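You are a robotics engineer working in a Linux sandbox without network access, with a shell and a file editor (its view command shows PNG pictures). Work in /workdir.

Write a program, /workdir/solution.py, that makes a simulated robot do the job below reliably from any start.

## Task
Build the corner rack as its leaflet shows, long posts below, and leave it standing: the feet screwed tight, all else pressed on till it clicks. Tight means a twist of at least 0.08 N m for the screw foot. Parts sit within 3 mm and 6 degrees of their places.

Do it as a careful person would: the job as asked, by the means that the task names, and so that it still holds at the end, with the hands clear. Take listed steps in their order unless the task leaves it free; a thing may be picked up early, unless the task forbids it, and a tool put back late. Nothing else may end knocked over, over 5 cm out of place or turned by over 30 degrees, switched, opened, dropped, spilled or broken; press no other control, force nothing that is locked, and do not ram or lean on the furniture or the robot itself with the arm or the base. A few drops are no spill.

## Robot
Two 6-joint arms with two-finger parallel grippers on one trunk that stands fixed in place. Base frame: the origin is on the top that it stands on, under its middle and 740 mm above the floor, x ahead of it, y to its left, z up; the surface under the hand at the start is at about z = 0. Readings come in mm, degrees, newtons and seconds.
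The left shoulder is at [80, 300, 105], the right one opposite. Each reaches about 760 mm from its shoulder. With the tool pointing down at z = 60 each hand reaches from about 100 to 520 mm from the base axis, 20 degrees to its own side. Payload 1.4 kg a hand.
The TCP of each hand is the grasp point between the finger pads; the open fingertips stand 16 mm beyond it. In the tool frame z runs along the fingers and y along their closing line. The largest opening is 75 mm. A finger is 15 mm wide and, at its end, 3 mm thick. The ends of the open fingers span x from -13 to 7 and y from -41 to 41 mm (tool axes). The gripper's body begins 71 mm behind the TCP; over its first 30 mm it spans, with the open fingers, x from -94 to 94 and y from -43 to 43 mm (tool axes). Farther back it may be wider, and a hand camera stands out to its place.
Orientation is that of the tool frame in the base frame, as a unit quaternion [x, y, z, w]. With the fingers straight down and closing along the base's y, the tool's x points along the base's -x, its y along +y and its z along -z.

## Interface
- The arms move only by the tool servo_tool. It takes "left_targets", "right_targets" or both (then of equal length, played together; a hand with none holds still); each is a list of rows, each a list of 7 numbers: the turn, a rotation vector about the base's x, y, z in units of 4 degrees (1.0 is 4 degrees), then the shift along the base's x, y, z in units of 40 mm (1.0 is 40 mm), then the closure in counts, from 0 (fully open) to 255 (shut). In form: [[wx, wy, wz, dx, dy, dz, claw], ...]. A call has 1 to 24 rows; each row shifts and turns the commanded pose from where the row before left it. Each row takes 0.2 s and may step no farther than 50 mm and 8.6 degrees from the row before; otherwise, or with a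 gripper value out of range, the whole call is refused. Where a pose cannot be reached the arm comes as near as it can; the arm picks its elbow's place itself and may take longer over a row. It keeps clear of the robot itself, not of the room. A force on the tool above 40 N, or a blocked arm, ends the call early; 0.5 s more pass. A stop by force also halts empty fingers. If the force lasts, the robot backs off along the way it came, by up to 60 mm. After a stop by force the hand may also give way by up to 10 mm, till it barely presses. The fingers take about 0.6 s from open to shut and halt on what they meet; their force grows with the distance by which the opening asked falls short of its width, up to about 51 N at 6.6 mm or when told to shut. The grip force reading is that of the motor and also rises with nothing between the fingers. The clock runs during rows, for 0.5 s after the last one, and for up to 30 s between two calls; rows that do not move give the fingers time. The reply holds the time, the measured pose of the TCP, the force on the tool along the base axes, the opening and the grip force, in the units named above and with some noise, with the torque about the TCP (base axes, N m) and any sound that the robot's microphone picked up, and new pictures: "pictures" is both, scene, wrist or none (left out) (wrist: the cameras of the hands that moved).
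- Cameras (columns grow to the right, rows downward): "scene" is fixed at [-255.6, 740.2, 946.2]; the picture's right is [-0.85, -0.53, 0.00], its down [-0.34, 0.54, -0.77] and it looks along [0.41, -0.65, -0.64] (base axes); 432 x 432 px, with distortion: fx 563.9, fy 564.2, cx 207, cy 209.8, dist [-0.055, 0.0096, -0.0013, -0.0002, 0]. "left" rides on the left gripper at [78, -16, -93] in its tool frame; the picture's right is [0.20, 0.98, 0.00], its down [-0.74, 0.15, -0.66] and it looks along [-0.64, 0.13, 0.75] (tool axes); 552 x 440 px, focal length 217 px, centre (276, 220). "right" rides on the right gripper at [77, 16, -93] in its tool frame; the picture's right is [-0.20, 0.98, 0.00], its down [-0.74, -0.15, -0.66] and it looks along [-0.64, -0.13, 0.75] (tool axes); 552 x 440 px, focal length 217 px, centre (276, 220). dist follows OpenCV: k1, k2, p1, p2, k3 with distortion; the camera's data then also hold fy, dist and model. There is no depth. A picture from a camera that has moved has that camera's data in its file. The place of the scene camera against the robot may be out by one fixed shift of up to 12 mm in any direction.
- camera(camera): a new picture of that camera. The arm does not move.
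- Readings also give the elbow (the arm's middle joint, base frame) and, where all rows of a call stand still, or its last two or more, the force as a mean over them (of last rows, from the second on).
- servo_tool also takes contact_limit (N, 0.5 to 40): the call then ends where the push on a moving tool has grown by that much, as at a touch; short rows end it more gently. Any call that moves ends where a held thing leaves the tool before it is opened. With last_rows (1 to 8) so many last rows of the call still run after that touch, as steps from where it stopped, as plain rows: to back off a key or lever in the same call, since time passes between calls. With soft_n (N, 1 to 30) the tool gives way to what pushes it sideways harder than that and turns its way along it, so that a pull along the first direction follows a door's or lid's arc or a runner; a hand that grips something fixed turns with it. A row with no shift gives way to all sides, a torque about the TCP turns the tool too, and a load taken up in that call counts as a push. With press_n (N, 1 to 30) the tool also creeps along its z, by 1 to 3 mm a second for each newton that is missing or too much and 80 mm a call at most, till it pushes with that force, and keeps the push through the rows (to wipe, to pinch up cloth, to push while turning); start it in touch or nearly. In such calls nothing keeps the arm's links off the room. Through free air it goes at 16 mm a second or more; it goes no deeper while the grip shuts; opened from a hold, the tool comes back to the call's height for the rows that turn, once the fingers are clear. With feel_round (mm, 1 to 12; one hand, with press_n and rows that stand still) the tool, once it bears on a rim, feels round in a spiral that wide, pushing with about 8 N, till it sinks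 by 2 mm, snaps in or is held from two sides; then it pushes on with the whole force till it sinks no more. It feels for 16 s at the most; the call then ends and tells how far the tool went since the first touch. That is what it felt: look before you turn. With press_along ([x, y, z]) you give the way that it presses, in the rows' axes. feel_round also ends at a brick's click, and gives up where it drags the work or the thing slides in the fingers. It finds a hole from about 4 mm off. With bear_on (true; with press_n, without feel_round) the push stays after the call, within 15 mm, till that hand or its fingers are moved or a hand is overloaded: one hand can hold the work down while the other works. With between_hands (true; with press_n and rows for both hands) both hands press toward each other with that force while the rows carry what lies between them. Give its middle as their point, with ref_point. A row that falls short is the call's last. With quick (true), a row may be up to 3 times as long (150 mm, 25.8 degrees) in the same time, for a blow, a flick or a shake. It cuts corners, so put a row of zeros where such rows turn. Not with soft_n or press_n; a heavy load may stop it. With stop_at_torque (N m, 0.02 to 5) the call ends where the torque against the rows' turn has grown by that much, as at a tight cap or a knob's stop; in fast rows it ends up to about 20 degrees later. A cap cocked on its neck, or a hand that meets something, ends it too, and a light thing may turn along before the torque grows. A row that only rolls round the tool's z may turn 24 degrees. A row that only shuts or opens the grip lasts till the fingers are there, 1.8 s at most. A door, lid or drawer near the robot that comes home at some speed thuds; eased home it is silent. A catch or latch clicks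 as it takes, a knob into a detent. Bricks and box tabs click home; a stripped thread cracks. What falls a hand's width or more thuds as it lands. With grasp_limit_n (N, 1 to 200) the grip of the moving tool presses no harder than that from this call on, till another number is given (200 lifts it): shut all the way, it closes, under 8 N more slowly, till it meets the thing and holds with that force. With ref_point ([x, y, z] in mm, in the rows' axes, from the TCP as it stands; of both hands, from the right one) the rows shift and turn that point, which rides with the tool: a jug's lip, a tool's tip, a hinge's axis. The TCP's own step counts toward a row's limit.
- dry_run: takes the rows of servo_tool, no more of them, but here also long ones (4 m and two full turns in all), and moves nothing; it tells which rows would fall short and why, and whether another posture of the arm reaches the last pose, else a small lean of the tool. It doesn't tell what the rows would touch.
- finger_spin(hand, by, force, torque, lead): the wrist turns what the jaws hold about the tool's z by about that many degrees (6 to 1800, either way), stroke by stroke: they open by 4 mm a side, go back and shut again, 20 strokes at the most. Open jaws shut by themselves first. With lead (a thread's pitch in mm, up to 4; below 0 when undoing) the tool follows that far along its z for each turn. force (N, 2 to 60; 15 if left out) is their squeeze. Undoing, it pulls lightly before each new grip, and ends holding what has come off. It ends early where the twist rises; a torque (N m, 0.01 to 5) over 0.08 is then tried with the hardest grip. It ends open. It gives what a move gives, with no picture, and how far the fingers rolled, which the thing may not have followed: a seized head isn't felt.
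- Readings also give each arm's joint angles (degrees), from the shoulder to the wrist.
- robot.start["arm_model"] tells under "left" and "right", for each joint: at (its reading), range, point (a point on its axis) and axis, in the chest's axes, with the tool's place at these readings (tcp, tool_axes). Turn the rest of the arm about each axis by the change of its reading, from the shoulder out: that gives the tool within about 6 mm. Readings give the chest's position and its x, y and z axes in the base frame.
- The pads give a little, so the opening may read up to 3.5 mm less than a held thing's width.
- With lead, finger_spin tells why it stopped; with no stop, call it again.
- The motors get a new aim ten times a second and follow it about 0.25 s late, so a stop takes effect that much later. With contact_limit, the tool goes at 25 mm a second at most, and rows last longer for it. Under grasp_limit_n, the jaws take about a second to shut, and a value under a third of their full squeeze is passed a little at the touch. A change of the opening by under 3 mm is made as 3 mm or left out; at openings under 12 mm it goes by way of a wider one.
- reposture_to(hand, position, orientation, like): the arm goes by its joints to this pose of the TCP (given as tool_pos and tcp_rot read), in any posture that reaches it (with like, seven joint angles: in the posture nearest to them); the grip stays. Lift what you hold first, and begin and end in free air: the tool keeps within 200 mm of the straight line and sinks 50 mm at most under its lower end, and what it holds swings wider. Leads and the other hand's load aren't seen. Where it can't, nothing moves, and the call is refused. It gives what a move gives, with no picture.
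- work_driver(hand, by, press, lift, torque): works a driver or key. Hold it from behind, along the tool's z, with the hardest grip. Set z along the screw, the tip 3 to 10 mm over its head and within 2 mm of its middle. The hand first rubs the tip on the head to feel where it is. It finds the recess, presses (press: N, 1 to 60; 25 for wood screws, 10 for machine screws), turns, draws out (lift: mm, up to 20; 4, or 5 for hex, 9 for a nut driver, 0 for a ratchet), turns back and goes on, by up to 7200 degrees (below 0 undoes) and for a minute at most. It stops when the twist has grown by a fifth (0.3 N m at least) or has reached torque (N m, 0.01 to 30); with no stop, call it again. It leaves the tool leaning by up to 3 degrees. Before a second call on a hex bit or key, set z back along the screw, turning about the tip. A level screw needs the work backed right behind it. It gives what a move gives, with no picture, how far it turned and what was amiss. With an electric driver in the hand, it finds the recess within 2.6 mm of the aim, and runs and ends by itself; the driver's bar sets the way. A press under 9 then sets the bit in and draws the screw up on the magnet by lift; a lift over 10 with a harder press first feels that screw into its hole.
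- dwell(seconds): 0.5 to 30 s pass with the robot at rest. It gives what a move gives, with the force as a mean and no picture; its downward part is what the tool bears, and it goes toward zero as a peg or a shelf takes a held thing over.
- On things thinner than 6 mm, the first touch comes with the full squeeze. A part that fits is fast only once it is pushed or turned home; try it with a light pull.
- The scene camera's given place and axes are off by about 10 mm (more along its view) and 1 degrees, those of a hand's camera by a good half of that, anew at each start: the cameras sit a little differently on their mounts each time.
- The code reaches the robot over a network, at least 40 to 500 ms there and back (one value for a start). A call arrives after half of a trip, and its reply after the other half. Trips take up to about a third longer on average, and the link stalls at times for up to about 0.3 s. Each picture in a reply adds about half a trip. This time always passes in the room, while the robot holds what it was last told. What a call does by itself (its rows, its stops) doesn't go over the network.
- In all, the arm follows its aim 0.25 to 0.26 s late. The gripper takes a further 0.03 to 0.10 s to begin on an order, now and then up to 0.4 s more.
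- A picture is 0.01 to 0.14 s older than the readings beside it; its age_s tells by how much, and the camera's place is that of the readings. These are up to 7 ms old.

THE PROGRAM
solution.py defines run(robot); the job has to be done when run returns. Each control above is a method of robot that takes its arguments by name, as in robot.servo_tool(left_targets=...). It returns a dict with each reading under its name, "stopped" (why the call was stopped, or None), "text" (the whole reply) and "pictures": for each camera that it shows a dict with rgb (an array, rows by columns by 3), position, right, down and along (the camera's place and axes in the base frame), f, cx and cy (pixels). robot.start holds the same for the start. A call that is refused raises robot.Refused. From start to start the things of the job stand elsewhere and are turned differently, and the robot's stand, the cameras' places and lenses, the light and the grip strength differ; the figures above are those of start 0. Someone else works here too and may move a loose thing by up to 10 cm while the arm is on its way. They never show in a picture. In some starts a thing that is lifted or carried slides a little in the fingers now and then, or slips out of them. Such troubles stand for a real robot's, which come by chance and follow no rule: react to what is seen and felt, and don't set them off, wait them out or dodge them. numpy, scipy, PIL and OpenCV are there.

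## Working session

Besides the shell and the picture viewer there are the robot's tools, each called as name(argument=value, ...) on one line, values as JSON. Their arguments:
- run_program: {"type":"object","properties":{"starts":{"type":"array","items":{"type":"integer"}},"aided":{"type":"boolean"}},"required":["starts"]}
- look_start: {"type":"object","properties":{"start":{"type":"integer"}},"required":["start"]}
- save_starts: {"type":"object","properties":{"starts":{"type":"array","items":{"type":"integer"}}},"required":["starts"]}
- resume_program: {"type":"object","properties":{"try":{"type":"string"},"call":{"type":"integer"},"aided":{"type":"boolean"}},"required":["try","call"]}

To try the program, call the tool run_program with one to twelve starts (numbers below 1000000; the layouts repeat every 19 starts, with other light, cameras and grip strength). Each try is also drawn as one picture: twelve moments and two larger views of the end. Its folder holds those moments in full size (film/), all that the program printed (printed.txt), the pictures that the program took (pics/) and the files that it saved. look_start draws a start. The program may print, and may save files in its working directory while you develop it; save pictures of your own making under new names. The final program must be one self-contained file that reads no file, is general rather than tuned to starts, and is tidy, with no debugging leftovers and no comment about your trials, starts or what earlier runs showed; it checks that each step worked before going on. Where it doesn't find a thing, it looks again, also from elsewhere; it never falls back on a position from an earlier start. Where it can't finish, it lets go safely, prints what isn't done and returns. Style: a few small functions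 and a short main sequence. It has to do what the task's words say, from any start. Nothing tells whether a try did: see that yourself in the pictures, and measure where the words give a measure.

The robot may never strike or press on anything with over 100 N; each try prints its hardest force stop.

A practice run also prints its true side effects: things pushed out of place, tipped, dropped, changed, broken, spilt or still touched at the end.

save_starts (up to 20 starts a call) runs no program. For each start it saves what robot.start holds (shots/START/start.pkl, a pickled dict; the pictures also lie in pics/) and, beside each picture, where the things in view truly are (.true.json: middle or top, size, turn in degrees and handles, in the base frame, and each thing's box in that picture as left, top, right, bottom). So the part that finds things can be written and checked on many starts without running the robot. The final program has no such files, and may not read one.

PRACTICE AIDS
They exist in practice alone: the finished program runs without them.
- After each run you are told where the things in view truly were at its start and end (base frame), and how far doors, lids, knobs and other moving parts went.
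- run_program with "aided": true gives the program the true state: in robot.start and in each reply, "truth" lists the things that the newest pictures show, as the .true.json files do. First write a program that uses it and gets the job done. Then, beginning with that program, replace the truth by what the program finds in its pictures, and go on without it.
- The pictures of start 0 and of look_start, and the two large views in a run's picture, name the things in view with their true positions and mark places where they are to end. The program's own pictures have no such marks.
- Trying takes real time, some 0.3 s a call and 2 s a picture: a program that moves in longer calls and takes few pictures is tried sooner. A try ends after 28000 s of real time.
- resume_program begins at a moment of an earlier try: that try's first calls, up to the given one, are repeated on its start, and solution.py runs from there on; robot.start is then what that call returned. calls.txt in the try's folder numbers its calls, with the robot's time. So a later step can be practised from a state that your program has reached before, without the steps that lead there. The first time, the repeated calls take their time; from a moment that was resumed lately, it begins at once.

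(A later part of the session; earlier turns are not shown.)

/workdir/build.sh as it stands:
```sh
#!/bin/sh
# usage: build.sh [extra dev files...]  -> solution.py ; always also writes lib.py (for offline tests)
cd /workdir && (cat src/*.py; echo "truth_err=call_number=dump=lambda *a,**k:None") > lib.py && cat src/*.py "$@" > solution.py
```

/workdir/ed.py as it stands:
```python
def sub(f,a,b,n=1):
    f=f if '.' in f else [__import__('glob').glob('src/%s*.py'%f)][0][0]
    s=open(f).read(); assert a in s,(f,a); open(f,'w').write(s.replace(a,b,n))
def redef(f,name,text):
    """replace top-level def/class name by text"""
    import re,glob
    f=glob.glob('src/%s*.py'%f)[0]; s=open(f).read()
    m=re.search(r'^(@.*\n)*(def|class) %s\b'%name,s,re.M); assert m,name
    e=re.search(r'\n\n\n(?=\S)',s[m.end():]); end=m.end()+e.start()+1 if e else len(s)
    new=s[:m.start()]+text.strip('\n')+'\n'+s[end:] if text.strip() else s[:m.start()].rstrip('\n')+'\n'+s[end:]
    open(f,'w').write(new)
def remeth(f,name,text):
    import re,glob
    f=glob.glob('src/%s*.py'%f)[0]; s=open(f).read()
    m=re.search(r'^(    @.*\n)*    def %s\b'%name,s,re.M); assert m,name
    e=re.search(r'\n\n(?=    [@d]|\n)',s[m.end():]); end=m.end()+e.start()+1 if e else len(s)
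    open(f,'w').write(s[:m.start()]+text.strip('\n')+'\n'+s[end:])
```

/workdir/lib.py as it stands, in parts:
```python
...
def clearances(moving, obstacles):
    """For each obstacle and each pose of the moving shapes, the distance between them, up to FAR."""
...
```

```bash
cd /workdir; wc -l src/*.py; cat m10.py
```

```text
   140 src/a_geo.py
   214 src/b_shapes.py
   214 src/c_vision.py
   170 src/d_find.py
   116 src/e_calib.py
   167 src/f_arm.py
   295 src/g_plan.py
   307 src/h_skills.py
   108 src/h_stock.py
   165 src/i_feet.py
    43 src/j_flip.py
   240 src/k_rack.py
    76 src/l_main.py
  2255 total
from off import *
import resource,tracemalloc
mb=lambda:resource.getrusage(0).ru_maxrss//1024
sc,L,R=stock(14); print('base',mb())
tracemalloc.start()
def t(name,f):
    tracemalloc.reset_peak(); t0=time.time(); r=f(); print(name,tracemalloc.get_traced_memory()[1]>>20,'MB %.1fs'%(time.time()-t0)); return r
p=sc.named('finial')[0]
g=t('rough',lambda:rough_grips(p)); print(len(g.style)); t('best',lambda:best_ways(R,g,p.pose,sc.obstacles(R,p),1))
t('ways',lambda:ways_out(sc,R,p))
r=sc.the('guard rail'); r.pose=shift(300,-200)@lying(r); g=t('rough rail',lambda:rough_grips(r)); print(len(g.style))
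tracemalloc.stop()
Lg,arms,S,shots,trays=setup(9,14); tracemalloc.start(); shots=S[0]+S[1]
t('fix',lambda:find_fixtures(shots,trays)); t('block',lambda:find_block(S[1]))
c=t('cloud',lambda:Cloud(shots,BRASS,(80,-590,1),(610,260,62),sc.things())); t('search',lambda:c.search(FINIAL)); t('search',lambda:c.search(RAIL))
```

```bash
cd /workdir; cat src/g_plan.py
```

```text
# ---------------------------------------------------------------- planning

MARGIN, BACK = 16.0, 36.0  # the clearance kept on the way, and the length of a straight approach
SPARE, RISE = 14.0, 28.0  # how much wider than a part the fingers open, and how far it is lifted straight up
SHUT, BLADE, TIP = 4.0, 1.0, (-1, 0, 17)  # the openings of fingers that press on something or push it along, and their tip
NUDGE, PUSHES = 8, (18, 23, 31)  # newtons with which a part is eased into its socket, and pushed till it clicks
SLACK = 2.5  # the mm and degrees by which a part in the hand may eat into the margins that were planned for it
SPINS = turn(2, np.arange(0, 360, 15))


class Scene:
    """The parts of the job and the fixed things around them."""

    def __init__(self, arms):
        self.arms, self.link, self.parts, self.fixtures, self.setbacks = arms, arms[0].link, [], [], 0

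    def add(self, name, shape, T, carrier=None):
        self.parts.append(Part(name, shape, T))
        self.parts[-1].hand_to(carrier)
        return self.parts[-1]

    def named(self, name):
        return [part for part in self.parts if part.name == name]

    def loose(self, name):
        return [part for part in self.named(name) if not part.fitted]

    def the(self, name):
        return self.named(name)[0]

    def held(self, arm):
        return next((part for part in self.parts if part.carrier is arm), None)

    def seated(self, tray, seat):
        """The part that sits at a seat of a tray, if any."""
        return next((p for p in self.parts if p.fitted and p.carrier is tray and norm(gap(p.seat, seat, p.shape.middle)[3:]) < 1), None)

    def things(self, *left_out):
        """Shapes and poses of the parts, without those that ride on the given parts or arms."""
        return [(p.shape, p.pose) for p in self.parts if not p.lost and not any(map(p.rides_on, left_out))]

    def riding(self, carrier, poses):
        """Shapes and poses of what rides on a part or an arm, were that at the given poses."""
        return [(p.shape, poses @ inv(carrier.pose) @ p.pose) for p in self.parts if p.rides_on(carrier)]

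    def besides(self, *parts):
        return [(p.shape, p.pose) for p in self.parts if not p.lost and p not in parts]

    def obstacles(self, arm, *left_out):
        other = arm.other
        return self.things(arm, *left_out) + self.fixtures + [TABLE] + other.body(other.reading, other.opening)

    @contextlib.contextmanager
    def imagined(self):
        """Lets the parts be moved about in thought, and puts them back."""
        saved = [dict(vars(part)) for part in self.parts]
        try:
            yield
        finally:
            for part, state in zip(self.parts, saved):
                vars(part).update(state)

    def room_for(self, part, poses):
        """The clearance of a part from all else on the table, at each of some poses."""
        return clearances(self.riding(part, poses), self.things(part) + self.fixtures).min(0)

    def free(self, arm, readings):
        """The clearance of an arm and its load at each of some readings."""
        load = self.riding(arm, arm.model.true_pose(readings))
        return arm_clearances(arm.body(readings, arm.opening) + load, self.obstacles(arm)).min(0)


def clearances(moving, obstacles):
    """For each obstacle and each pose of the moving shapes, the distance between them, up to FAR."""
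    result = np.full((len(obstacles), *moving[0][1].shape[:-2]), FAR)
    if len(moving[0][1]) > 1000:
        return np.hstack([clearances([(s, T[k:k + 1000]) for s, T in moving], obstacles) for k in range(0, len(moving[0][1]), 1000)])
    for shape, poses in moving:
        centres, points = spot(poses, shape.middle), None
        for row, (obstacle, T) in zip(result, obstacles):
            back = inv(T)
            near = obstacle.distance(place(back, centres), -np.inf) < shape.reach + FAR
            if near.any():
                points = place(poses, shape.skin) if points is None else points
                pads = shape.pads if obstacle.reach < 700 else 0  # a wall has no corner to poke between the points
                row[near] = np.minimum(row[near], (obstacle.distance(place(back, points[near])) - pads).min(-1))
    return result


def arm_clearances(body, obstacles):
    """The clearances of an arm's body from the obstacles, and last that of its hand from its own upper arm."""
    upper_arm, back = body[0][0], inv(body[0][1])
    return np.vstack([clearances(body[1:], obstacles), clearances([(s, back @ T) for s, T in body[4:]], [(upper_arm, np.eye(4))])])


def route(scene, arm, goal):
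    """Postures to pass through, the goal included, that keep the arm and its load clear of everything."""
    ends = np.array([arm.aim, goal])
    end_points, end_free = arm.model.true_pose(ends)[:, :3, 3], scene.free(arm, ends)

    def clear(readings, margin):
        away = norm(arm.model.true_pose(readings)[:, None, :3, 3] - end_points)
        return scene.free(arm, readings) >= np.minimum((end_free - 2 + margin * away / 100).min(1), margin)

    def passable(a, b, margin):
        line = joint_line(a, b, 10)
        return all(clear(line[k::3], margin).all() for k in range(min(3, len(line))))

    def length(a, b):
        return norm((a - b) * [1, 1, 0.8, 0.5, 0.5, 0.3])

    if passable(*ends, MARGIN):
        return [goal]
    trees = [[[end]] for end in ends]
    for margin, spread in itertools.product((MARGIN, MARGIN * 0.6, MARGIN * 0.3), (1, 2, 0.4, 3)):
        vias = ends[0] + np.clip(RANDOM.uniform(-0.4, 1.4, (150, 1)), 0, 1) * (goal - ends[0])
        vias += spread * (RANDOM.normal(size=(150, 6)) * [6, 8, 8, 10, 8, 10] + [0, -10, 0, -3, 0, 0])
        vias = vias[arm.model.room(vias) > 3]
        vias = vias[clear(vias, margin)]
        for via in vias[np.argsort(length(vias, ends[0]) + length(vias, goal))][:30]:
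            nearby = [tree[:1] + sorted(tree[1:], key=lambda path: length(path[-1], via))[:1] for tree in trees]
            joined = [next((path for path in paths if passable(path[-1], via, margin)), None) for paths in nearby]
            if all(joined):
                return [*joined[0][1:], via, *joined[1][::-1]]
            for tree, path in zip(trees, joined):
                tree += [path + [via]] if path else []
    raise Trouble(f"the {arm.name} arm finds no free way")


class Grips(collections.namedtuple("Grips", "tool style width opening")):
    """Ways to hold a part: the tool's pose in its frame, a cost, the width between the pads and the opening before."""

    @classmethod
    def of(cls, tools, styles, widths, spare=SPARE):
        return cls(np.array(tools), *np.broadcast_arrays(np.zeros(len(tools)) + styles, widths, widths + spare))

    def only(self, chosen):
        return Grips(*(field[chosen] for field in self))


@functools.cache
def grips_for(shape):
    if shape in (TRAY, TOP_TRAY):
        holds = [(side_wall(s, 7.75, 15, [along])[0], 45 * s, abs(along - 52) / 25) for s in (1, -1) for along in (38, 52, 68, 88)]
        holds += [(arc(SIDE + 8.2, 15, [a])[0], a + 90, 0.3 + abs(a) / 12) for a in ((-12, 0, 12) if shape is TOP_TRAY else (-24, -12, 0, 12, 24))]
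        ways = [(tool_at(p, along + flip, tilt) @ shift(z=-8), cost + abs(tilt) / 80)
                for p, along, cost in holds for flip in (0, 180) for tilt in (-12, 0, 12, 24, 34, 44)]
        width = 2.5
    elif shape is RAIL:
        x, bend = RAIL_SOCKETS[0, 0], norm(RAIL_SOCKETS[0])
        ways = [(shift(-x) @ turn(2, a) @ shift(bend, 0, 44.2) @ turn(1, side) @ tool_at((0, 0, 0), 90 + flip, tilt) @ shift(z=-14),
                 abs(a) / 25 + abs(side) / 90 + abs(tilt) / 60)
                for a in (-12, 0, 12) for side in range(-105, 106, 15) for flip in (0, 180) for tilt in (-15, 0, 15, 30, 42)]
        width = 6.4
    else:
        height, depths, width = {FOOT: (22, [12], 27.2), FINIAL: (20, [11], 21.0)}.get(shape, (2 * shape.half[2] - 14, [4, 12], 14.0))
        ways = [(tool_at((0, 0, height + 3 * abs(np.sin(np.radians(2 * tilt)))), 0, tilt) @ shift(z=-depth), abs(tilt) / 70 + depth / 40)
                for tilt in (-100, -90, -80, -70, -60, -52, -25, -12, 0, 10, 20, 28, 36, 44, 64, 72, 80, 90, 100) for depth in depths]
    grips = Grips.of(*zip(*ways), width)
    return grips.only(clearances(fingers_at(grips.tool, grips.opening), [(shape, np.eye(4))])[0] > 1)


def leaning_tools(count):
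    """Random turns of the tool that point more down than sideways."""
    return tool_at((0, 0, 0), RANDOM.uniform(0, 360, count), 48 * RANDOM.random(count) ** 0.7, RANDOM.uniform(0, 360, count))


def rough_grips(part):
    """Ways to lift a small part from any side, good enough to lay it down elsewhere."""
    count = 60000 if part.shape in (FOOT, FINIAL) else 9000
    tools, spare = leaning_tools(count), RANDOM.choice([5.5, 5.5, 9, SPARE], count)
    pieces = [place(part.pose, piece) for piece in part.shape.pieces]
    corners = np.vstack(pieces)
    if part.shape in (FOOT, FINIAL):
        across = tools[:, :3, 1].astype("f4") @ corners.T.astype("f4")
        a, b = corners[across.argmin(1)], corners[across.argmax(1)]
    else:
        rods = np.array([piece.reshape(2, -1, 3).mean(1) for piece in pieces])[RANDOM.integers(len(pieces), size=count)]
        along = rods[:, 1] - rods[:, 0]
        tools[:, :3, 1] = unit(np.cross(tools[:, :3, 2], along))
        tools[:, :3, 0] = np.cross(tools[:, :3, 1], tools[:, :3, 2])
        middle = rods[:, 0] + along * RANDOM.uniform(0.15, 0.85, (count, 1))
        a, b = [middle + tools[:, :3, 1] * grips_for(part.shape).width[0] / 2 * s for s in (-1, 1)]
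    skew, width, rake = np.abs(np.einsum("ni,nij->jn", b - a, tools[:, :3, :3]))
    tools[:, :3, 3] = (a + b) / 2
    tools = tools @ shift(1 + RANDOM.uniform(-1, 1, count) * np.maximum(3.5 - skew / 2, 0), 0, rake / 2 - TIP[2])
    lowest = place(tools, box((-8, 6), [0], [TIP[2]]))[..., 2].min(1) - np.abs(tools[:, 2, 1]) * ((width + spare) / 2 + 3)
    bite, slant = np.minimum((lowest - corners[:, 2].min() - 0.5) / -tools[:, 2, 2], 6), np.hypot(skew, rake) / width
    style = 3 / np.maximum(bite, 1) + 2 * slant + 8 / spare + norm((a + b) / 2 - part.middle) / 30 - 1
    grips = Grips.of(inv(part.pose) @ tools @ shift(z=bite), style, width, spare).only((bite > 1.5) & (skew < 10) & (slant < 0.5))
    return grips.only(clearances(fingers_at(grips.tool, grips.opening), [(part.shape, np.eye(4))])[0] > 2)


def equals(shape):
    """The turns that leave a part as it is."""
    if shape in (LONG_POST, SHORT_POST):
        return np.vstack([SPINS, SPINS @ shift(z=2 * shape.half[2]) @ turn(0, 180)])
    return SPINS if shape in (FOOT, FINIAL) else np.eye(4)[None]


def station_costs(arm, tools, opening, obstacles, slack=0.0):
    """How awkward it is to bring the hand to each pose along its fingers and to rise from it; inf if impossible."""
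    costs, first, opening = np.zeros(len(tools)), None, np.broadcast_to(opening, len(tools))
    for share, before, after in ((1, 0, 0), (0.3, 0, BACK / 2), (0.3, 0, BACK), (0.3, RISE, 0)):
        possible = np.flatnonzero(np.isfinite(costs))
        readings = arm.model.reading_for(shift(z=before) @ tools[possible] @ shift(z=-after))
        first = readings if first is None else first
        room = np.where(np.abs(readings - first[possible]).max(-1) < 40, arm.model.room(readings) + slack, 0)
        costs[possible] += np.where(room > 2.5, 2 * share / np.maximum(room, 1), np.inf)
        readings, possible = readings[room > 2.5], possible[room > 2.5]
        if len(possible):
            clear = arm_clearances(arm.body(readings, opening[possible]), obstacles) + slack
            costs[possible] += share * np.where(clear > 0.2, 6 / (np.abs(clear) + 2) - 6 / (FAR + 2), np.inf).sum(0)
    return costs


def grip_costs(arm, grips, poses, obstacles):
    """The costs of gripping or letting go a part at each of some poses (rows) in each way (columns)."""
    tools = poses[:, None] @ grips.tool
    return station_costs(arm, tools.reshape(-1, 4, 4), np.tile(grips.opening, len(poses)), obstacles).reshape(tools.shape[:2])


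def push_costs(arm, tools):
    """How much a firm push down would strain the arm at some tool poses; inf if a joint could not aim that far."""
    strain = arm.strain(tools, -PUSHES[1] * UP, TIP)
    return np.where(joint_room(arm.model.reading_for(tools) + strain) > 0.5, np.abs(strain).max(-1) / 20, np.inf)


def best_ways(arm, grips, T, obstacles, count=40):
    """The cheapest ways to grip or let go a part at a pose, with what each costs there."""
    costs = grip_costs(arm, grips, T[None], obstacles)[0] + grips.style
    return grips._replace(style=costs).only(np.argsort(costs)[:min(count, np.isfinite(costs).sum())])


class Errand:
    """Bringing a part to a goal with one arm, past the obstacles as they stand now."""

    def __init__(self, scene, arm, part, goal, grips=None):
        self.arm, self.part, self.obstacles, self.ways = arm, part, scene.obstacles(arm, part), equals(part.shape)
        grips = grips or grips_for(part.shape)
        costs = grip_costs(arm, grips, goal @ self.ways, self.obstacles) + grips.style
        costs = (costs + (push_costs(arm, (goal @ self.ways)[:, None] @ grips.tool) if part.shape.tint is BRASS else 0)).min(0)
        costs += RANDOM.uniform(0, 2 * scene.setbacks, len(costs))  # after a setback another grip gets its chance
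        self.grips = grips._replace(style=costs).only(np.isfinite(costs))
        self.cost, self.grip = self.plan(part.pose)

    def plan(self, T):
        """The cost and the best grip, if the part lay at T."""
        costs = grip_costs(self.arm, self.grips, T @ self.ways, self.obstacles) + self.grips.style
        if not np.isfinite(costs).any():
            return np.inf, None
        way, grip = np.unravel_index(costs.argmin(), costs.shape)
        return costs.min(), self.grips.only(grip)._replace(tool=self.ways[way] @ self.grips.tool[grip])


def errands_for(scene, parts, goal, grips=None):
    """The ways to bring one of some parts to a goal, cheapest first."""
    errands = [Errand(scene, arm, part, goal, grips) for part in parts for arm in scene.arms]
    return sorted(errands, key=lambda errand: (errand.cost, norm(errand.part.middle - errand.arm.base)))


def tips_at(tools, points, opening):
    """Tool poses, turned as given, that have the lowest corner of the fingertips at the level of points and their middle over them."""
    tips = place(tools, box((-8, 6), (-3 - opening / 2, 3 + opening / 2), [TIP[2]]))
    return shift(*(points - np.c_[tips.mean(1)[:, :2], tips[..., 2].min(1)]).T) @ tools


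def touches(arm, points, tilts):
    """Tool poses that set the nearly shut fingertips on any of some points, from various sides."""
    k, toward, tilt, roll = grid(range(len(points)), [-25, 0, 25], tilts, [-90, -45, 0, 45, 90])
    return tips_at(tool_at((0, 0, 0), heading(points[k] - arm.base) + toward, tilt, roll), points[k], SHUT)


def choose_views(scene, arm, points, count, apart_from=()):
    """Readings from which an arm's camera sees the points well, each from another direction."""
    centre, number = points.mean(0), 600
    toward = heading(centre - arm.base) + RANDOM.uniform(-45, 45, number)
    tools = tool_at((0, 0, 0), toward, RANDOM.uniform(-10, 55, number), RANDOM.uniform(-110, 110, number))
    distance = RANDOM.uniform(170, 250, (number, 1)) + norm(points - centre).max() / 2
    tools[:, :3, 3] = centre - (tools @ arm.model.mount @ shift(*(distance * unit(np.array([0, -0.55, 1]))).T))[:, :3, 3]
    readings = arm.model.reading_for(tools)
    readings = readings[arm.model.room(readings) > 5][:120]
    views = [View(arm, q) for q in readings[scene.free(arm, readings) > FAR - 1][:50]] if len(readings) else []
    if not views:
        return []
    blockers, rays = scene.things() + arm.other.body(arm.other.reading, arm.other.opening), np.array([v.camera[:3, 3] - centre for v in views])
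    worth = np.array([v.sees(points, blockers).mean() for v in views]) * unit(rays)[:, 2].clip(0.3, 0.7) ** 0.5 / norm(rays)
    chosen, taken = [], [unit(p - centre) for p in apart_from]
    for _ in range(count):
        novelty = np.min([norm(np.cross(unit(rays), ray)) for ray in taken], axis=0) if taken else 1
        best = np.argmax(worth * (novelty + 0.1))
        chosen, taken = chosen + [views[best].reading], taken + [unit(rays[best])]
    return chosen
```

```bash
cd /workdir; python3 - <<'E'
from ed import *
sub('g',"""    if len(moving[0][1]) > 1000:
        return np.hstack([clearances([(s, T[k:k + 1000]) for s, T in moving], obstacles) for k in range(0, len(moving[0][1]), 1000)])""",
"""    if len(moving[0][1]) > 400:
        return np.hstack([clearances([(s, T[k:k + 400]) for s, T in moving], obstacles) for k in range(0, len(moving[0][1]), 400)])""")
E
./build.sh; OMP_NUM_THREADS=1 python3 m10.py
```

```text
base 101
rough 199 MB 5.7s
21752
best 51 MB 7.2s
ways 11 MB 0.1s
rough rail 36 MB 1.1s
2183
fix 69 MB 1.7s
block 40 MB 1.7s
cloud 157 MB 7.7s
search 38 MB 0.3s
search 38 MB 1.8s
```

```bash
cd /workdir; cat src/h_skills.py
```

```text
# ---------------------------------------------------------------- looking, picking and putting

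RESTING, LAID_DOWN, IN_HAND = [2, 2, 4, 4, 4, 0.5], [2, 2, 12, 5, 5, 0.5], [1, 6, 1, 3, 0.5, 3]
SOCKET, PEG = 14.0, 12.0  # the depth of a socket, and the length of the peg of a foot or a finial


class Missing(Trouble):
    """A part is not where it was last seen."""

    def __init__(self, part, what="is not where it was"):
        super().__init__(f"the {part.name} {what}")
        self.part = part


class Unreachable(Trouble):
    """The hands find no way to move a part."""


def travel(scene, arm, goal):
    """Takes an arm along a free way to the given readings."""
    arm.follow(route(scene, arm, goal))
    arm.aim = arm.aim - arm.lead / 4  # a stop leaves the robot's command some way off the aim; this wears that off


def park(scene, arm):
    goal = polar(arm, *PARKED)
    if norm(goal - arm.aim) > 3:
        travel(scene, arm, goal)


def park_both(scene):
    first, second = sorted(scene.arms, key=lambda a: -a.pose[2, 3])
    with contextlib.suppress(Trouble):
        park(scene, first)
    park(scene, second)
    park(scene, first)


def refit(scene, part, shots, doubt, axes=np.eye(4)):
    """The fit of a part, and of all that is fast with it, near its known pose; while that is poor, it is tried again from other poses."""
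    group = [p for p in scene.parts if p is part or p.root is part.root and p.shape is not FOOT]
    attached = [(p.shape, inv(part.pose) @ p.pose) for p in group if p is not part]
    blockers = scene.besides(*group) + [pair for arm in {s.arm.other for s in shots} for pair in arm.body(arm.reading, arm.opening)]
    blockers += [(SHADE, arm.pose) for arm in scene.arms if part.carrier is arm]

    def guesses():
        by_holes = trays_in(shots[0], part.middle[2]).get(part.name.split()[0]) if "tray" in part.name else None
        yield from [by_holes.pose] if by_holes and lean(inv(part.pose) @ by_holes.pose) < 30 else []
        for step in RANDOM.normal(size=(12, 6)) * doubt @ np.kron(np.eye(2), axes[:3, :3]).T * np.linspace(0, 1.5, 12)[:, None]:
            yield nudge(part.pose, step, part.shape.middle)

    best = Fit(part.shape, part.pose, shots, doubt, blockers, (6, 4, 3, 2, 1.5, 1.5), axes, attached)
    for guess in guesses() if best.quality < 0.6 else []:
        fit = Fit(part.shape, guess, shots, doubt, blockers, (10, 7, 4, 3, 2, 1.5), axes, attached)
        best = fit if fit.hits > 1.15 * best.hits else best
        if best.quality > 0.6:
            break
    best.err = truth_err(part, best.pose)  # DEV
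    return best


def measure(scene, part, shots, doubt=RESTING, axes=np.eye(4)):
    """Corrects a part's pose from new pictures."""
    fit = refit(scene, part, shots, doubt, axes=axes)
    print(f"   measure {part.name} q{fit.quality:.2f} h{fit.hits}", gap(fit.pose, part.pose, part.shape.middle), "err", fit.err)  # DEV
    if fit.quality < 0.4:
        raise Missing(part)
    part.shift_to(fit.pose if part.carrier else rested(part.shape, fit.pose))


def measure_together(scene, arm, part, tray, shots):
    """Corrects the poses of a held part and of the tray that it goes to. The other hand's camera may be a little out."""
    things, doubts = (part, tray), np.r_[IN_HAND, 1, 1, 4, 4, 4, 2, 1, 1, 1, 2.5, 2.5, 2.5]
    fits = [(k, shot, refit(scene, thing, [shot], ANY_WAY)) for k, thing in enumerate(things) for shot in shots]
    print("   together", part.name, [(k, s.arm.name[0], round(f.quality, 2), f.hits, f.err) for k, s, f in fits])  # DEV
    fits = [(k, shot, fit) for k, shot, fit in fits if fit.quality > 0.4 and fit.hits > 9]
    fits = [entry for entry in fits if entry[1].arm is arm or sum(entry[1] is shot for _, shot, _ in fits) == 2]
    for k, thing in enumerate(things):
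        if not any(k == seen for seen, _, _ in fits):
            raise Missing(thing)
    axes, guesses = np.kron(np.eye(2), arm.pose[:3, :3]), [thing.pose for thing in things]
    pinch = spot(inv(part.pose), arm.pose[:3, 3])

    def unpack(x):
        held, base, slip = (x * doubts).reshape(3, 6)
        return [nudge(guesses[0], axes @ held, pinch), nudge(guesses[1], base, TRAY.middle)], nudge(np.eye(4), slip, arm.pose[:3, 3])

    def misses(x):
        poses, slip = unpack(x)
        return np.concatenate([x] + [fit.weights @ gap(fit.pose, poses[k] if shot.arm is arm else slip @ poses[k], things[k].shape.middle)
                                     for k, shot, fit in fits])

    solution = least_squares(misses, np.zeros(18), loss="soft_l1", f_scale=2.5)
    dump("together", part=scene.parts.index(part), tray=scene.parts.index(tray), arm=arm.name, shots=[s.k for s in shots], scene=scene, out=unpack(solution.x)[0])  # DEV
    print("      ", solution.x * doubts, round(solution.cost, 1))  # DEV
    for thing, T in zip(things, unpack(solution.x)[0]):
        thing.shift_to(T)


def grasp(scene, arm, part, grip):
    """Shuts the fingers on a part in a given way."""
    arm.open_to(grip.opening)
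    travel(scene, arm, arm.model.reading_for(part.pose @ grip.tool @ shift(z=-BACK)))
    measure(scene, part, [arm.look()], ANY_WAY if part.carrier is arm.other else RESTING)
    tool = part.pose @ grip.tool
    arm.settle(tool @ shift(z=-BACK / 2), 1.5)
    if arm.settle(tool, 0.9, (0, 0, 12)) > 4:
        raise Missing(part, "is not met where it was seen")
    arm.grip()
    print(f"   gripped {part.name} at {arm.opening} of {grip.width:.1f}", gap(tool, arm.pose))  # DEV
    if not 0.4 * grip.width < arm.opening < grip.width + 3:
        raise Missing(part)
    part.grip = grip


def check_hold(scene, arm, part):
    """Makes sure that a part is still between the fingers, and sees how one that sticks far out sits there."""
    if arm.opening < 0.4 * part.grip.width:
        raise Missing(part, "has slipped out")
    if part.shape.reach > 60:
        with contextlib.suppress(Missing):
            measure(scene, part, [arm.look()], IN_HAND, arm.pose)


def fetch(scene, arm, part, grip):
    """Picks a part up."""
    if scene.held(arm):
        put_back(scene, arm, scene.held(arm))
    grasp(scene, arm, part, grip)
    part.origin, part.carrier, part.offset, part.seat = part.pose, arm, inv(grip.tool), None
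    arm.settle(shift(z=RISE) @ arm.pose, 4)
    check_hold(scene, arm, part)


def release(arm, opening):
    """Opens the fingers and backs the hand off along them."""
    tool = arm.pose
    arm.follow([arm.reading], 6)
    arm.open_to(opening)
    arm.glide(tool @ shift(z=-BACK))


def carry(scene, arm, part, goal):
    """Takes a held part to some way above a goal. Returns the goal, turned as the arm reaches it best."""
    goals = goal @ equals(part.shape)
    costs = station_costs(arm, shift(z=4) @ goals @ inv(part.offset), part.grip.width, scene.obstacles(arm), SLACK)
    costs += np.minimum(push_costs(arm, goals @ inv(part.offset)), 20) * (part.shape.tint is BRASS)
    if not np.isfinite(costs.min()):
        raise Trouble(f"the {part.name} cannot be put in its place as it is held")
    hovers = arm.model.reading_for(shift(z=RISE + np.linspace(0, part.shape.reach / 4, 6)) @ goals[costs.argmin()] @ inv(part.offset))
    travel(scene, arm, hovers[np.flatnonzero(arm.model.room(hovers) > 2.5).max(initial=0)])
    check_hold(scene, arm, part)
    return goals[costs.argmin()]


def touch_down(arm, tool, point):
    """Lowers a point of the tool on the line to a pose till it meets something. Returns how far above that it is."""
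    for height, within in ((SOCKET + 9, 1.5), (SOCKET + 4, 0.8)):
        arm.settle(shift(z=height) @ tool, within, point)
    lead = arm.lead
    for height in np.arange(SOCKET, -8, -3):
        arm.follow([arm.model.reading_for(shift(z=height) @ tool) + lead], 2)
        above = gap(arm.pose, tool, point)[5]
        if above > height + 6:
            break
    print("      down", height, gap(arm.pose, tool, point), arm.read("ft_force"))  # DEV
    return above


def set_down(scene, arm, part, goal):
    """Sets a held part down gently and sees how it lies."""
    goal = carry(scene, arm, part, goal)
    touch_down(arm, goal @ inv(part.offset), spot(part.offset, part.shape.middle))
    part.carrier, part.offset = None, goal
    release(arm, part.grip.opening)
    measure(scene, part, [arm.look()], LAID_DOWN)


def table_spots(count):
    """Random places and headings on the table."""
    x, y, yaw = RANDOM.uniform([130, -520, 0], [540, 260, 360], (count, 3)).T
    return shift(x, y) @ turn(2, yaw)


def put_back(scene, arm, part):
    """Sets a held part down where it lay, or else in the same way on any free spot."""
    home = part.origin @ part.grip.tool @ part.offset
    corners = place(home, part.shape.skin)
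    spots = table_spots(900) @ shift(*-corners.mean(0)[:2], -corners[:, 2].min()) @ home
    goals = np.vstack([[home], spots[scene.room_for(part, spots) > 20]])
    costs = station_costs(arm, goals @ inv(part.offset), part.grip.opening, scene.obstacles(arm), SLACK)
    set_down(scene, arm, part, home if np.isfinite(costs[0]) else goals[costs.argmin()])


def relocate(scene, part, spots, awkwardness, grips):
    """Moves a part to the best of some poses on the table; `awkwardness` tells what the next step would cost there."""
    grips = grips.only(lean(spots[0] @ grips.tool) > 130)
    spots, options = spots[scene.room_for(part, spots) > 20][:400], []
    for arm in scene.arms:
        obstacles = scene.obstacles(arm, part)
        ways = best_ways(arm, grips, part.pose, obstacles, 200)
        ways = ways.only(np.unique(np.geomspace(1, max(len(ways.style), 1), 20).astype(int))[:len(ways.style)] - 1)
        for T in spots if len(ways.style) else []:
            costs = grip_costs(arm, ways, T[None], obstacles)[0] + ways.style
            cost = costs.min() + (awkwardness(T) if np.isfinite(costs.min()) else 0)
            if np.isfinite(cost):
                options.append((cost, arm, ways.only(costs.argmin()), T))
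                if len(options) % 5 == 0:
                    break
    if not options:
        raise Unreachable(f"there is no better place for the {part.name}")
    _, arm, grip, T = min(options, key=lambda option: option[0])
    print("   relocate", part.name, arm.name, part.middle, spot(T, part.shape.middle), np.array([o[0] for o in options]))  # DEV
    fetch(scene, arm, part, grip)
    set_down(scene, arm, part, T)
    park(scene, arm)


def off_wall(scene, part):
    """How far the middle of a part is from the wall on the right."""
    return scene.fixtures[0][0].distance(part.middle[None])[0]


def ground_map(scene, arm, part, cell=4, reach=80):
    """Around a part: how pinched the fingers are at each spot, a toll for passing it, and the tolls from there to open ground."""
    spots = part.middle + np.stack(grid(*[np.arange(-reach, reach + 1) * cell] * 2, [0]), 1).reshape(2 * reach + 1, -1, 3)
    away, pinch = norm(spots - arm.base), 0
    cramp = np.maximum(np.abs(away - 340) - 190, 0) ** 2 + np.maximum(100 - spots[..., 0], 0) ** 2
    for shape, T in scene.things(part) + scene.fixtures:
        room, tall = shape.distance(place(inv(T), spots), 100), shape.half[2] > 100
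        cramp += np.maximum((50 if tall else 35) - room, 0) ** 2 + 5000 * np.maximum(7 - room, 0)
        pinch += np.maximum((19 if tall else 16) - room, 0)
    toll, left = 1 + cramp * away / 30000, np.where(cramp > 0, 1e6, 0)
    for _ in range(120):
        left = np.minimum(left, minimum_filter(left, 3) + toll)
    return [lambda moves, m=m: map_coordinates(m, np.moveaxis(moves[..., :2] / cell + reach, -1, 0), order=1) for m in (pinch, toll, left)]


def ways_out(scene, arm, part):
    """Moves of a lying part toward open ground within an arm's reach, best first, each with whether to roll it by its top."""
    pinch, toll, left = ground_map(scene, arm, part)
    toward, length = grid(np.arange(0, 360, 8), [20, 35, 70][:2 if off_wall(scene, part) < 40 else 3])
    ahead, across, along = arc(1, 0, toward), unit(np.cross(part.pose[:3, 2], UP)), np.linspace(0, length, 16).T[..., None]
    rolling = np.tanh(4 * ahead @ across)[:, None]  # it sets off across its axis
    paths = ahead[:, None] * along + (rolling * across - np.abs(rolling) * ahead)[:, None] * np.minimum(along, 15)
    gain = left(paths[:, 0]) - left(paths[:, -1])
    gain -= (toll(paths).mean(1) * length / 8 + 2) * RANDOM.uniform(1, 1.2 + scene.setbacks / 3, len(length))
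    ways = [(ahead[k] * length[k], False) for k in np.argsort(-gain) if gain[k] > -30 - left(paths[k, :1])]
    back, here, forth = pinch(np.outer([-10, 0, 10], across))
    roll = [(across if forth < back else -across, True)] * (part.shape is not RAIL)
    return roll + ways if here - min(back, forth) > 3 + RANDOM.uniform(0, 2 * scene.setbacks) else ways + roll


def plan_push(scene, arm, part, tools, move, on_top, count=700):
    """The way of the fingertips, turned like one of some tools, to move a part; None if there is none."""
    skin, ahead, tools = place(part.pose, part.shape.skin), unit(move), RANDOM.choice(tools, count)
    if on_top:
        top, radius = skin[skin[:, 2] > skin[:, 2].max() - 0.5].mean(0), part.shape.half[0]
        behind = RANDOM.uniform(-0.4, 0.5, count) * radius
        starts = tips_at(tools, top - np.outer(behind, ahead) + tools[:, :3, 2] * [6, 6, 0] + RANDOM.uniform(-2, 2, (count, 3)) * [1, 1, 0], BLADE)
        costs, strokes = -behind, 2 * (behind + 0.6 * radius)
    else:
        centre = skin.mean(0) - [0, 4 * (off_wall(scene, part) < 35), 0]  # pushed on the wall's side, it turns away from the wall
        spots = RANDOM.uniform([-14, -12, 3], [-6, 12, max(centre[2] - 3, 3)], (count, 3)) + [((skin - centre) @ ahead).min(), 0, 0]
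        starts = tips_at(tools, centre * [1, 1, 0] + skin[:, 2].min() * UP + place(turn(2, heading(ahead)), spots), BLADE)
        offsets = spot(starts, TIP) - centre
        aside = np.abs(np.cross(ahead, offsets - tools[:, :3, 2] * (offsets[:, 2] / tools[:, 2, 2])[:, None])[:, 2])
        costs, strokes = np.where(aside < 12, aside, np.inf), np.full(count, norm(move) + 7)
    costs += 4 * np.abs(np.sin(np.radians(2 * (heading(tools[:, :3, 1]) - heading(ahead)))))
    costs += station_costs(arm, starts, BLADE, scene.obstacles(arm, *[part] * on_top))
    for share in (1, 0.65, 0.3):
        possible = np.isfinite(costs)
        ends = shift(*np.outer(ahead, share * strokes[possible])) @ starts[possible]
        costs[possible] += station_costs(arm, ends, BLADE, scene.obstacles(arm, part)) / 3
    best = costs.argmin()
    return shift(*np.outer(ahead, np.arange(0, strokes[best] + 2, 4))) @ starts[best] if np.isfinite(costs[best]) else None


def push_out(scene, part):
    """Pushes or rolls a part that the fingers cannot get round some way toward open ground."""
    arm, before = min(scene.arms, key=lambda a: norm(part.middle - a.base)), part.middle
    tools = tips_at(leaning_tools(15000), part.middle + [0, max(12 - off_wall(scene, part), 0), 4], BLADE)
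    tools = np.vstack([tools[np.isfinite(station_costs(arm, tools, BLADE, scene.obstacles(arm, part)))], tools[:20]])
    for move, on_top in ways_out(scene, arm, part):
        way = plan_push(scene, arm, part, tools, move, on_top)
        if way is not None:
            break
    else:
        raise Unreachable(f"the fingers cannot get at the {part.name}")
    print("   push out", part.name, part.middle, round(heading(part.pose[:3, 2])), on_top, move, spot(way[0], TIP) - part.middle, way[0][:3, 2], len(way))  # DEV
    arm.open_to(BLADE)
    travel(scene, arm, arm.model.reading_for(way[0] @ shift(z=-BACK)))
    measure(scene, part, [arm.look()])
    way = shift(*(part.middle - before) * [1, 1, 0]) @ way
    for tool in [way[0] @ shift(z=-14), way[0] @ shift(z=-7), shift(z=4 * on_top) @ way[0]]:
        arm.settle(tool, 1.5, TIP, tries=3)
    if on_top:
        arm.follow(arm.leaning(way, -5 * UP, TIP) + arm.lead, 3)
        print("      rolled", gap(arm.pose, way[-1], TIP), arm.read("ft_force"))  # DEV
    for tool in [] if on_top else way[1:]:
        if norm(arm.read("ft_force")) < 7:
            arm.glide(tool, 3)
            print("      pushed", gap(arm.pose, tool, TIP), arm.read("ft_force"))  # DEV
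    arm.follow(arm.model.reading_for(arm.pose @ shift(z=[0, -BACK / 2, -BACK])), 10)
    part.pose, part.lost = shift(*move) @ part.pose, True
```

```bash
cd /workdir; cat xf.py; ./build.sh dev.py xf.py
```

```text
def experiment(robot):
    x=X(robot); sc=x.scene; steps=leaflet(); n=sum(p.fast for p in sc.parts); n+=n>3 or lean(sc.the('grey tray').pose)<90
    if 'STATES' not in globals(): x.mark('stock')
    for k,step in list(enumerate(steps))[n:globals().get('UPTO',99)]:
        print('STEP',k,step[0],'call',len(robot.log)-1,'t',x.link.state['time']); persist(sc,*step[1:]); x.mark(k)
    say('DONE')
```

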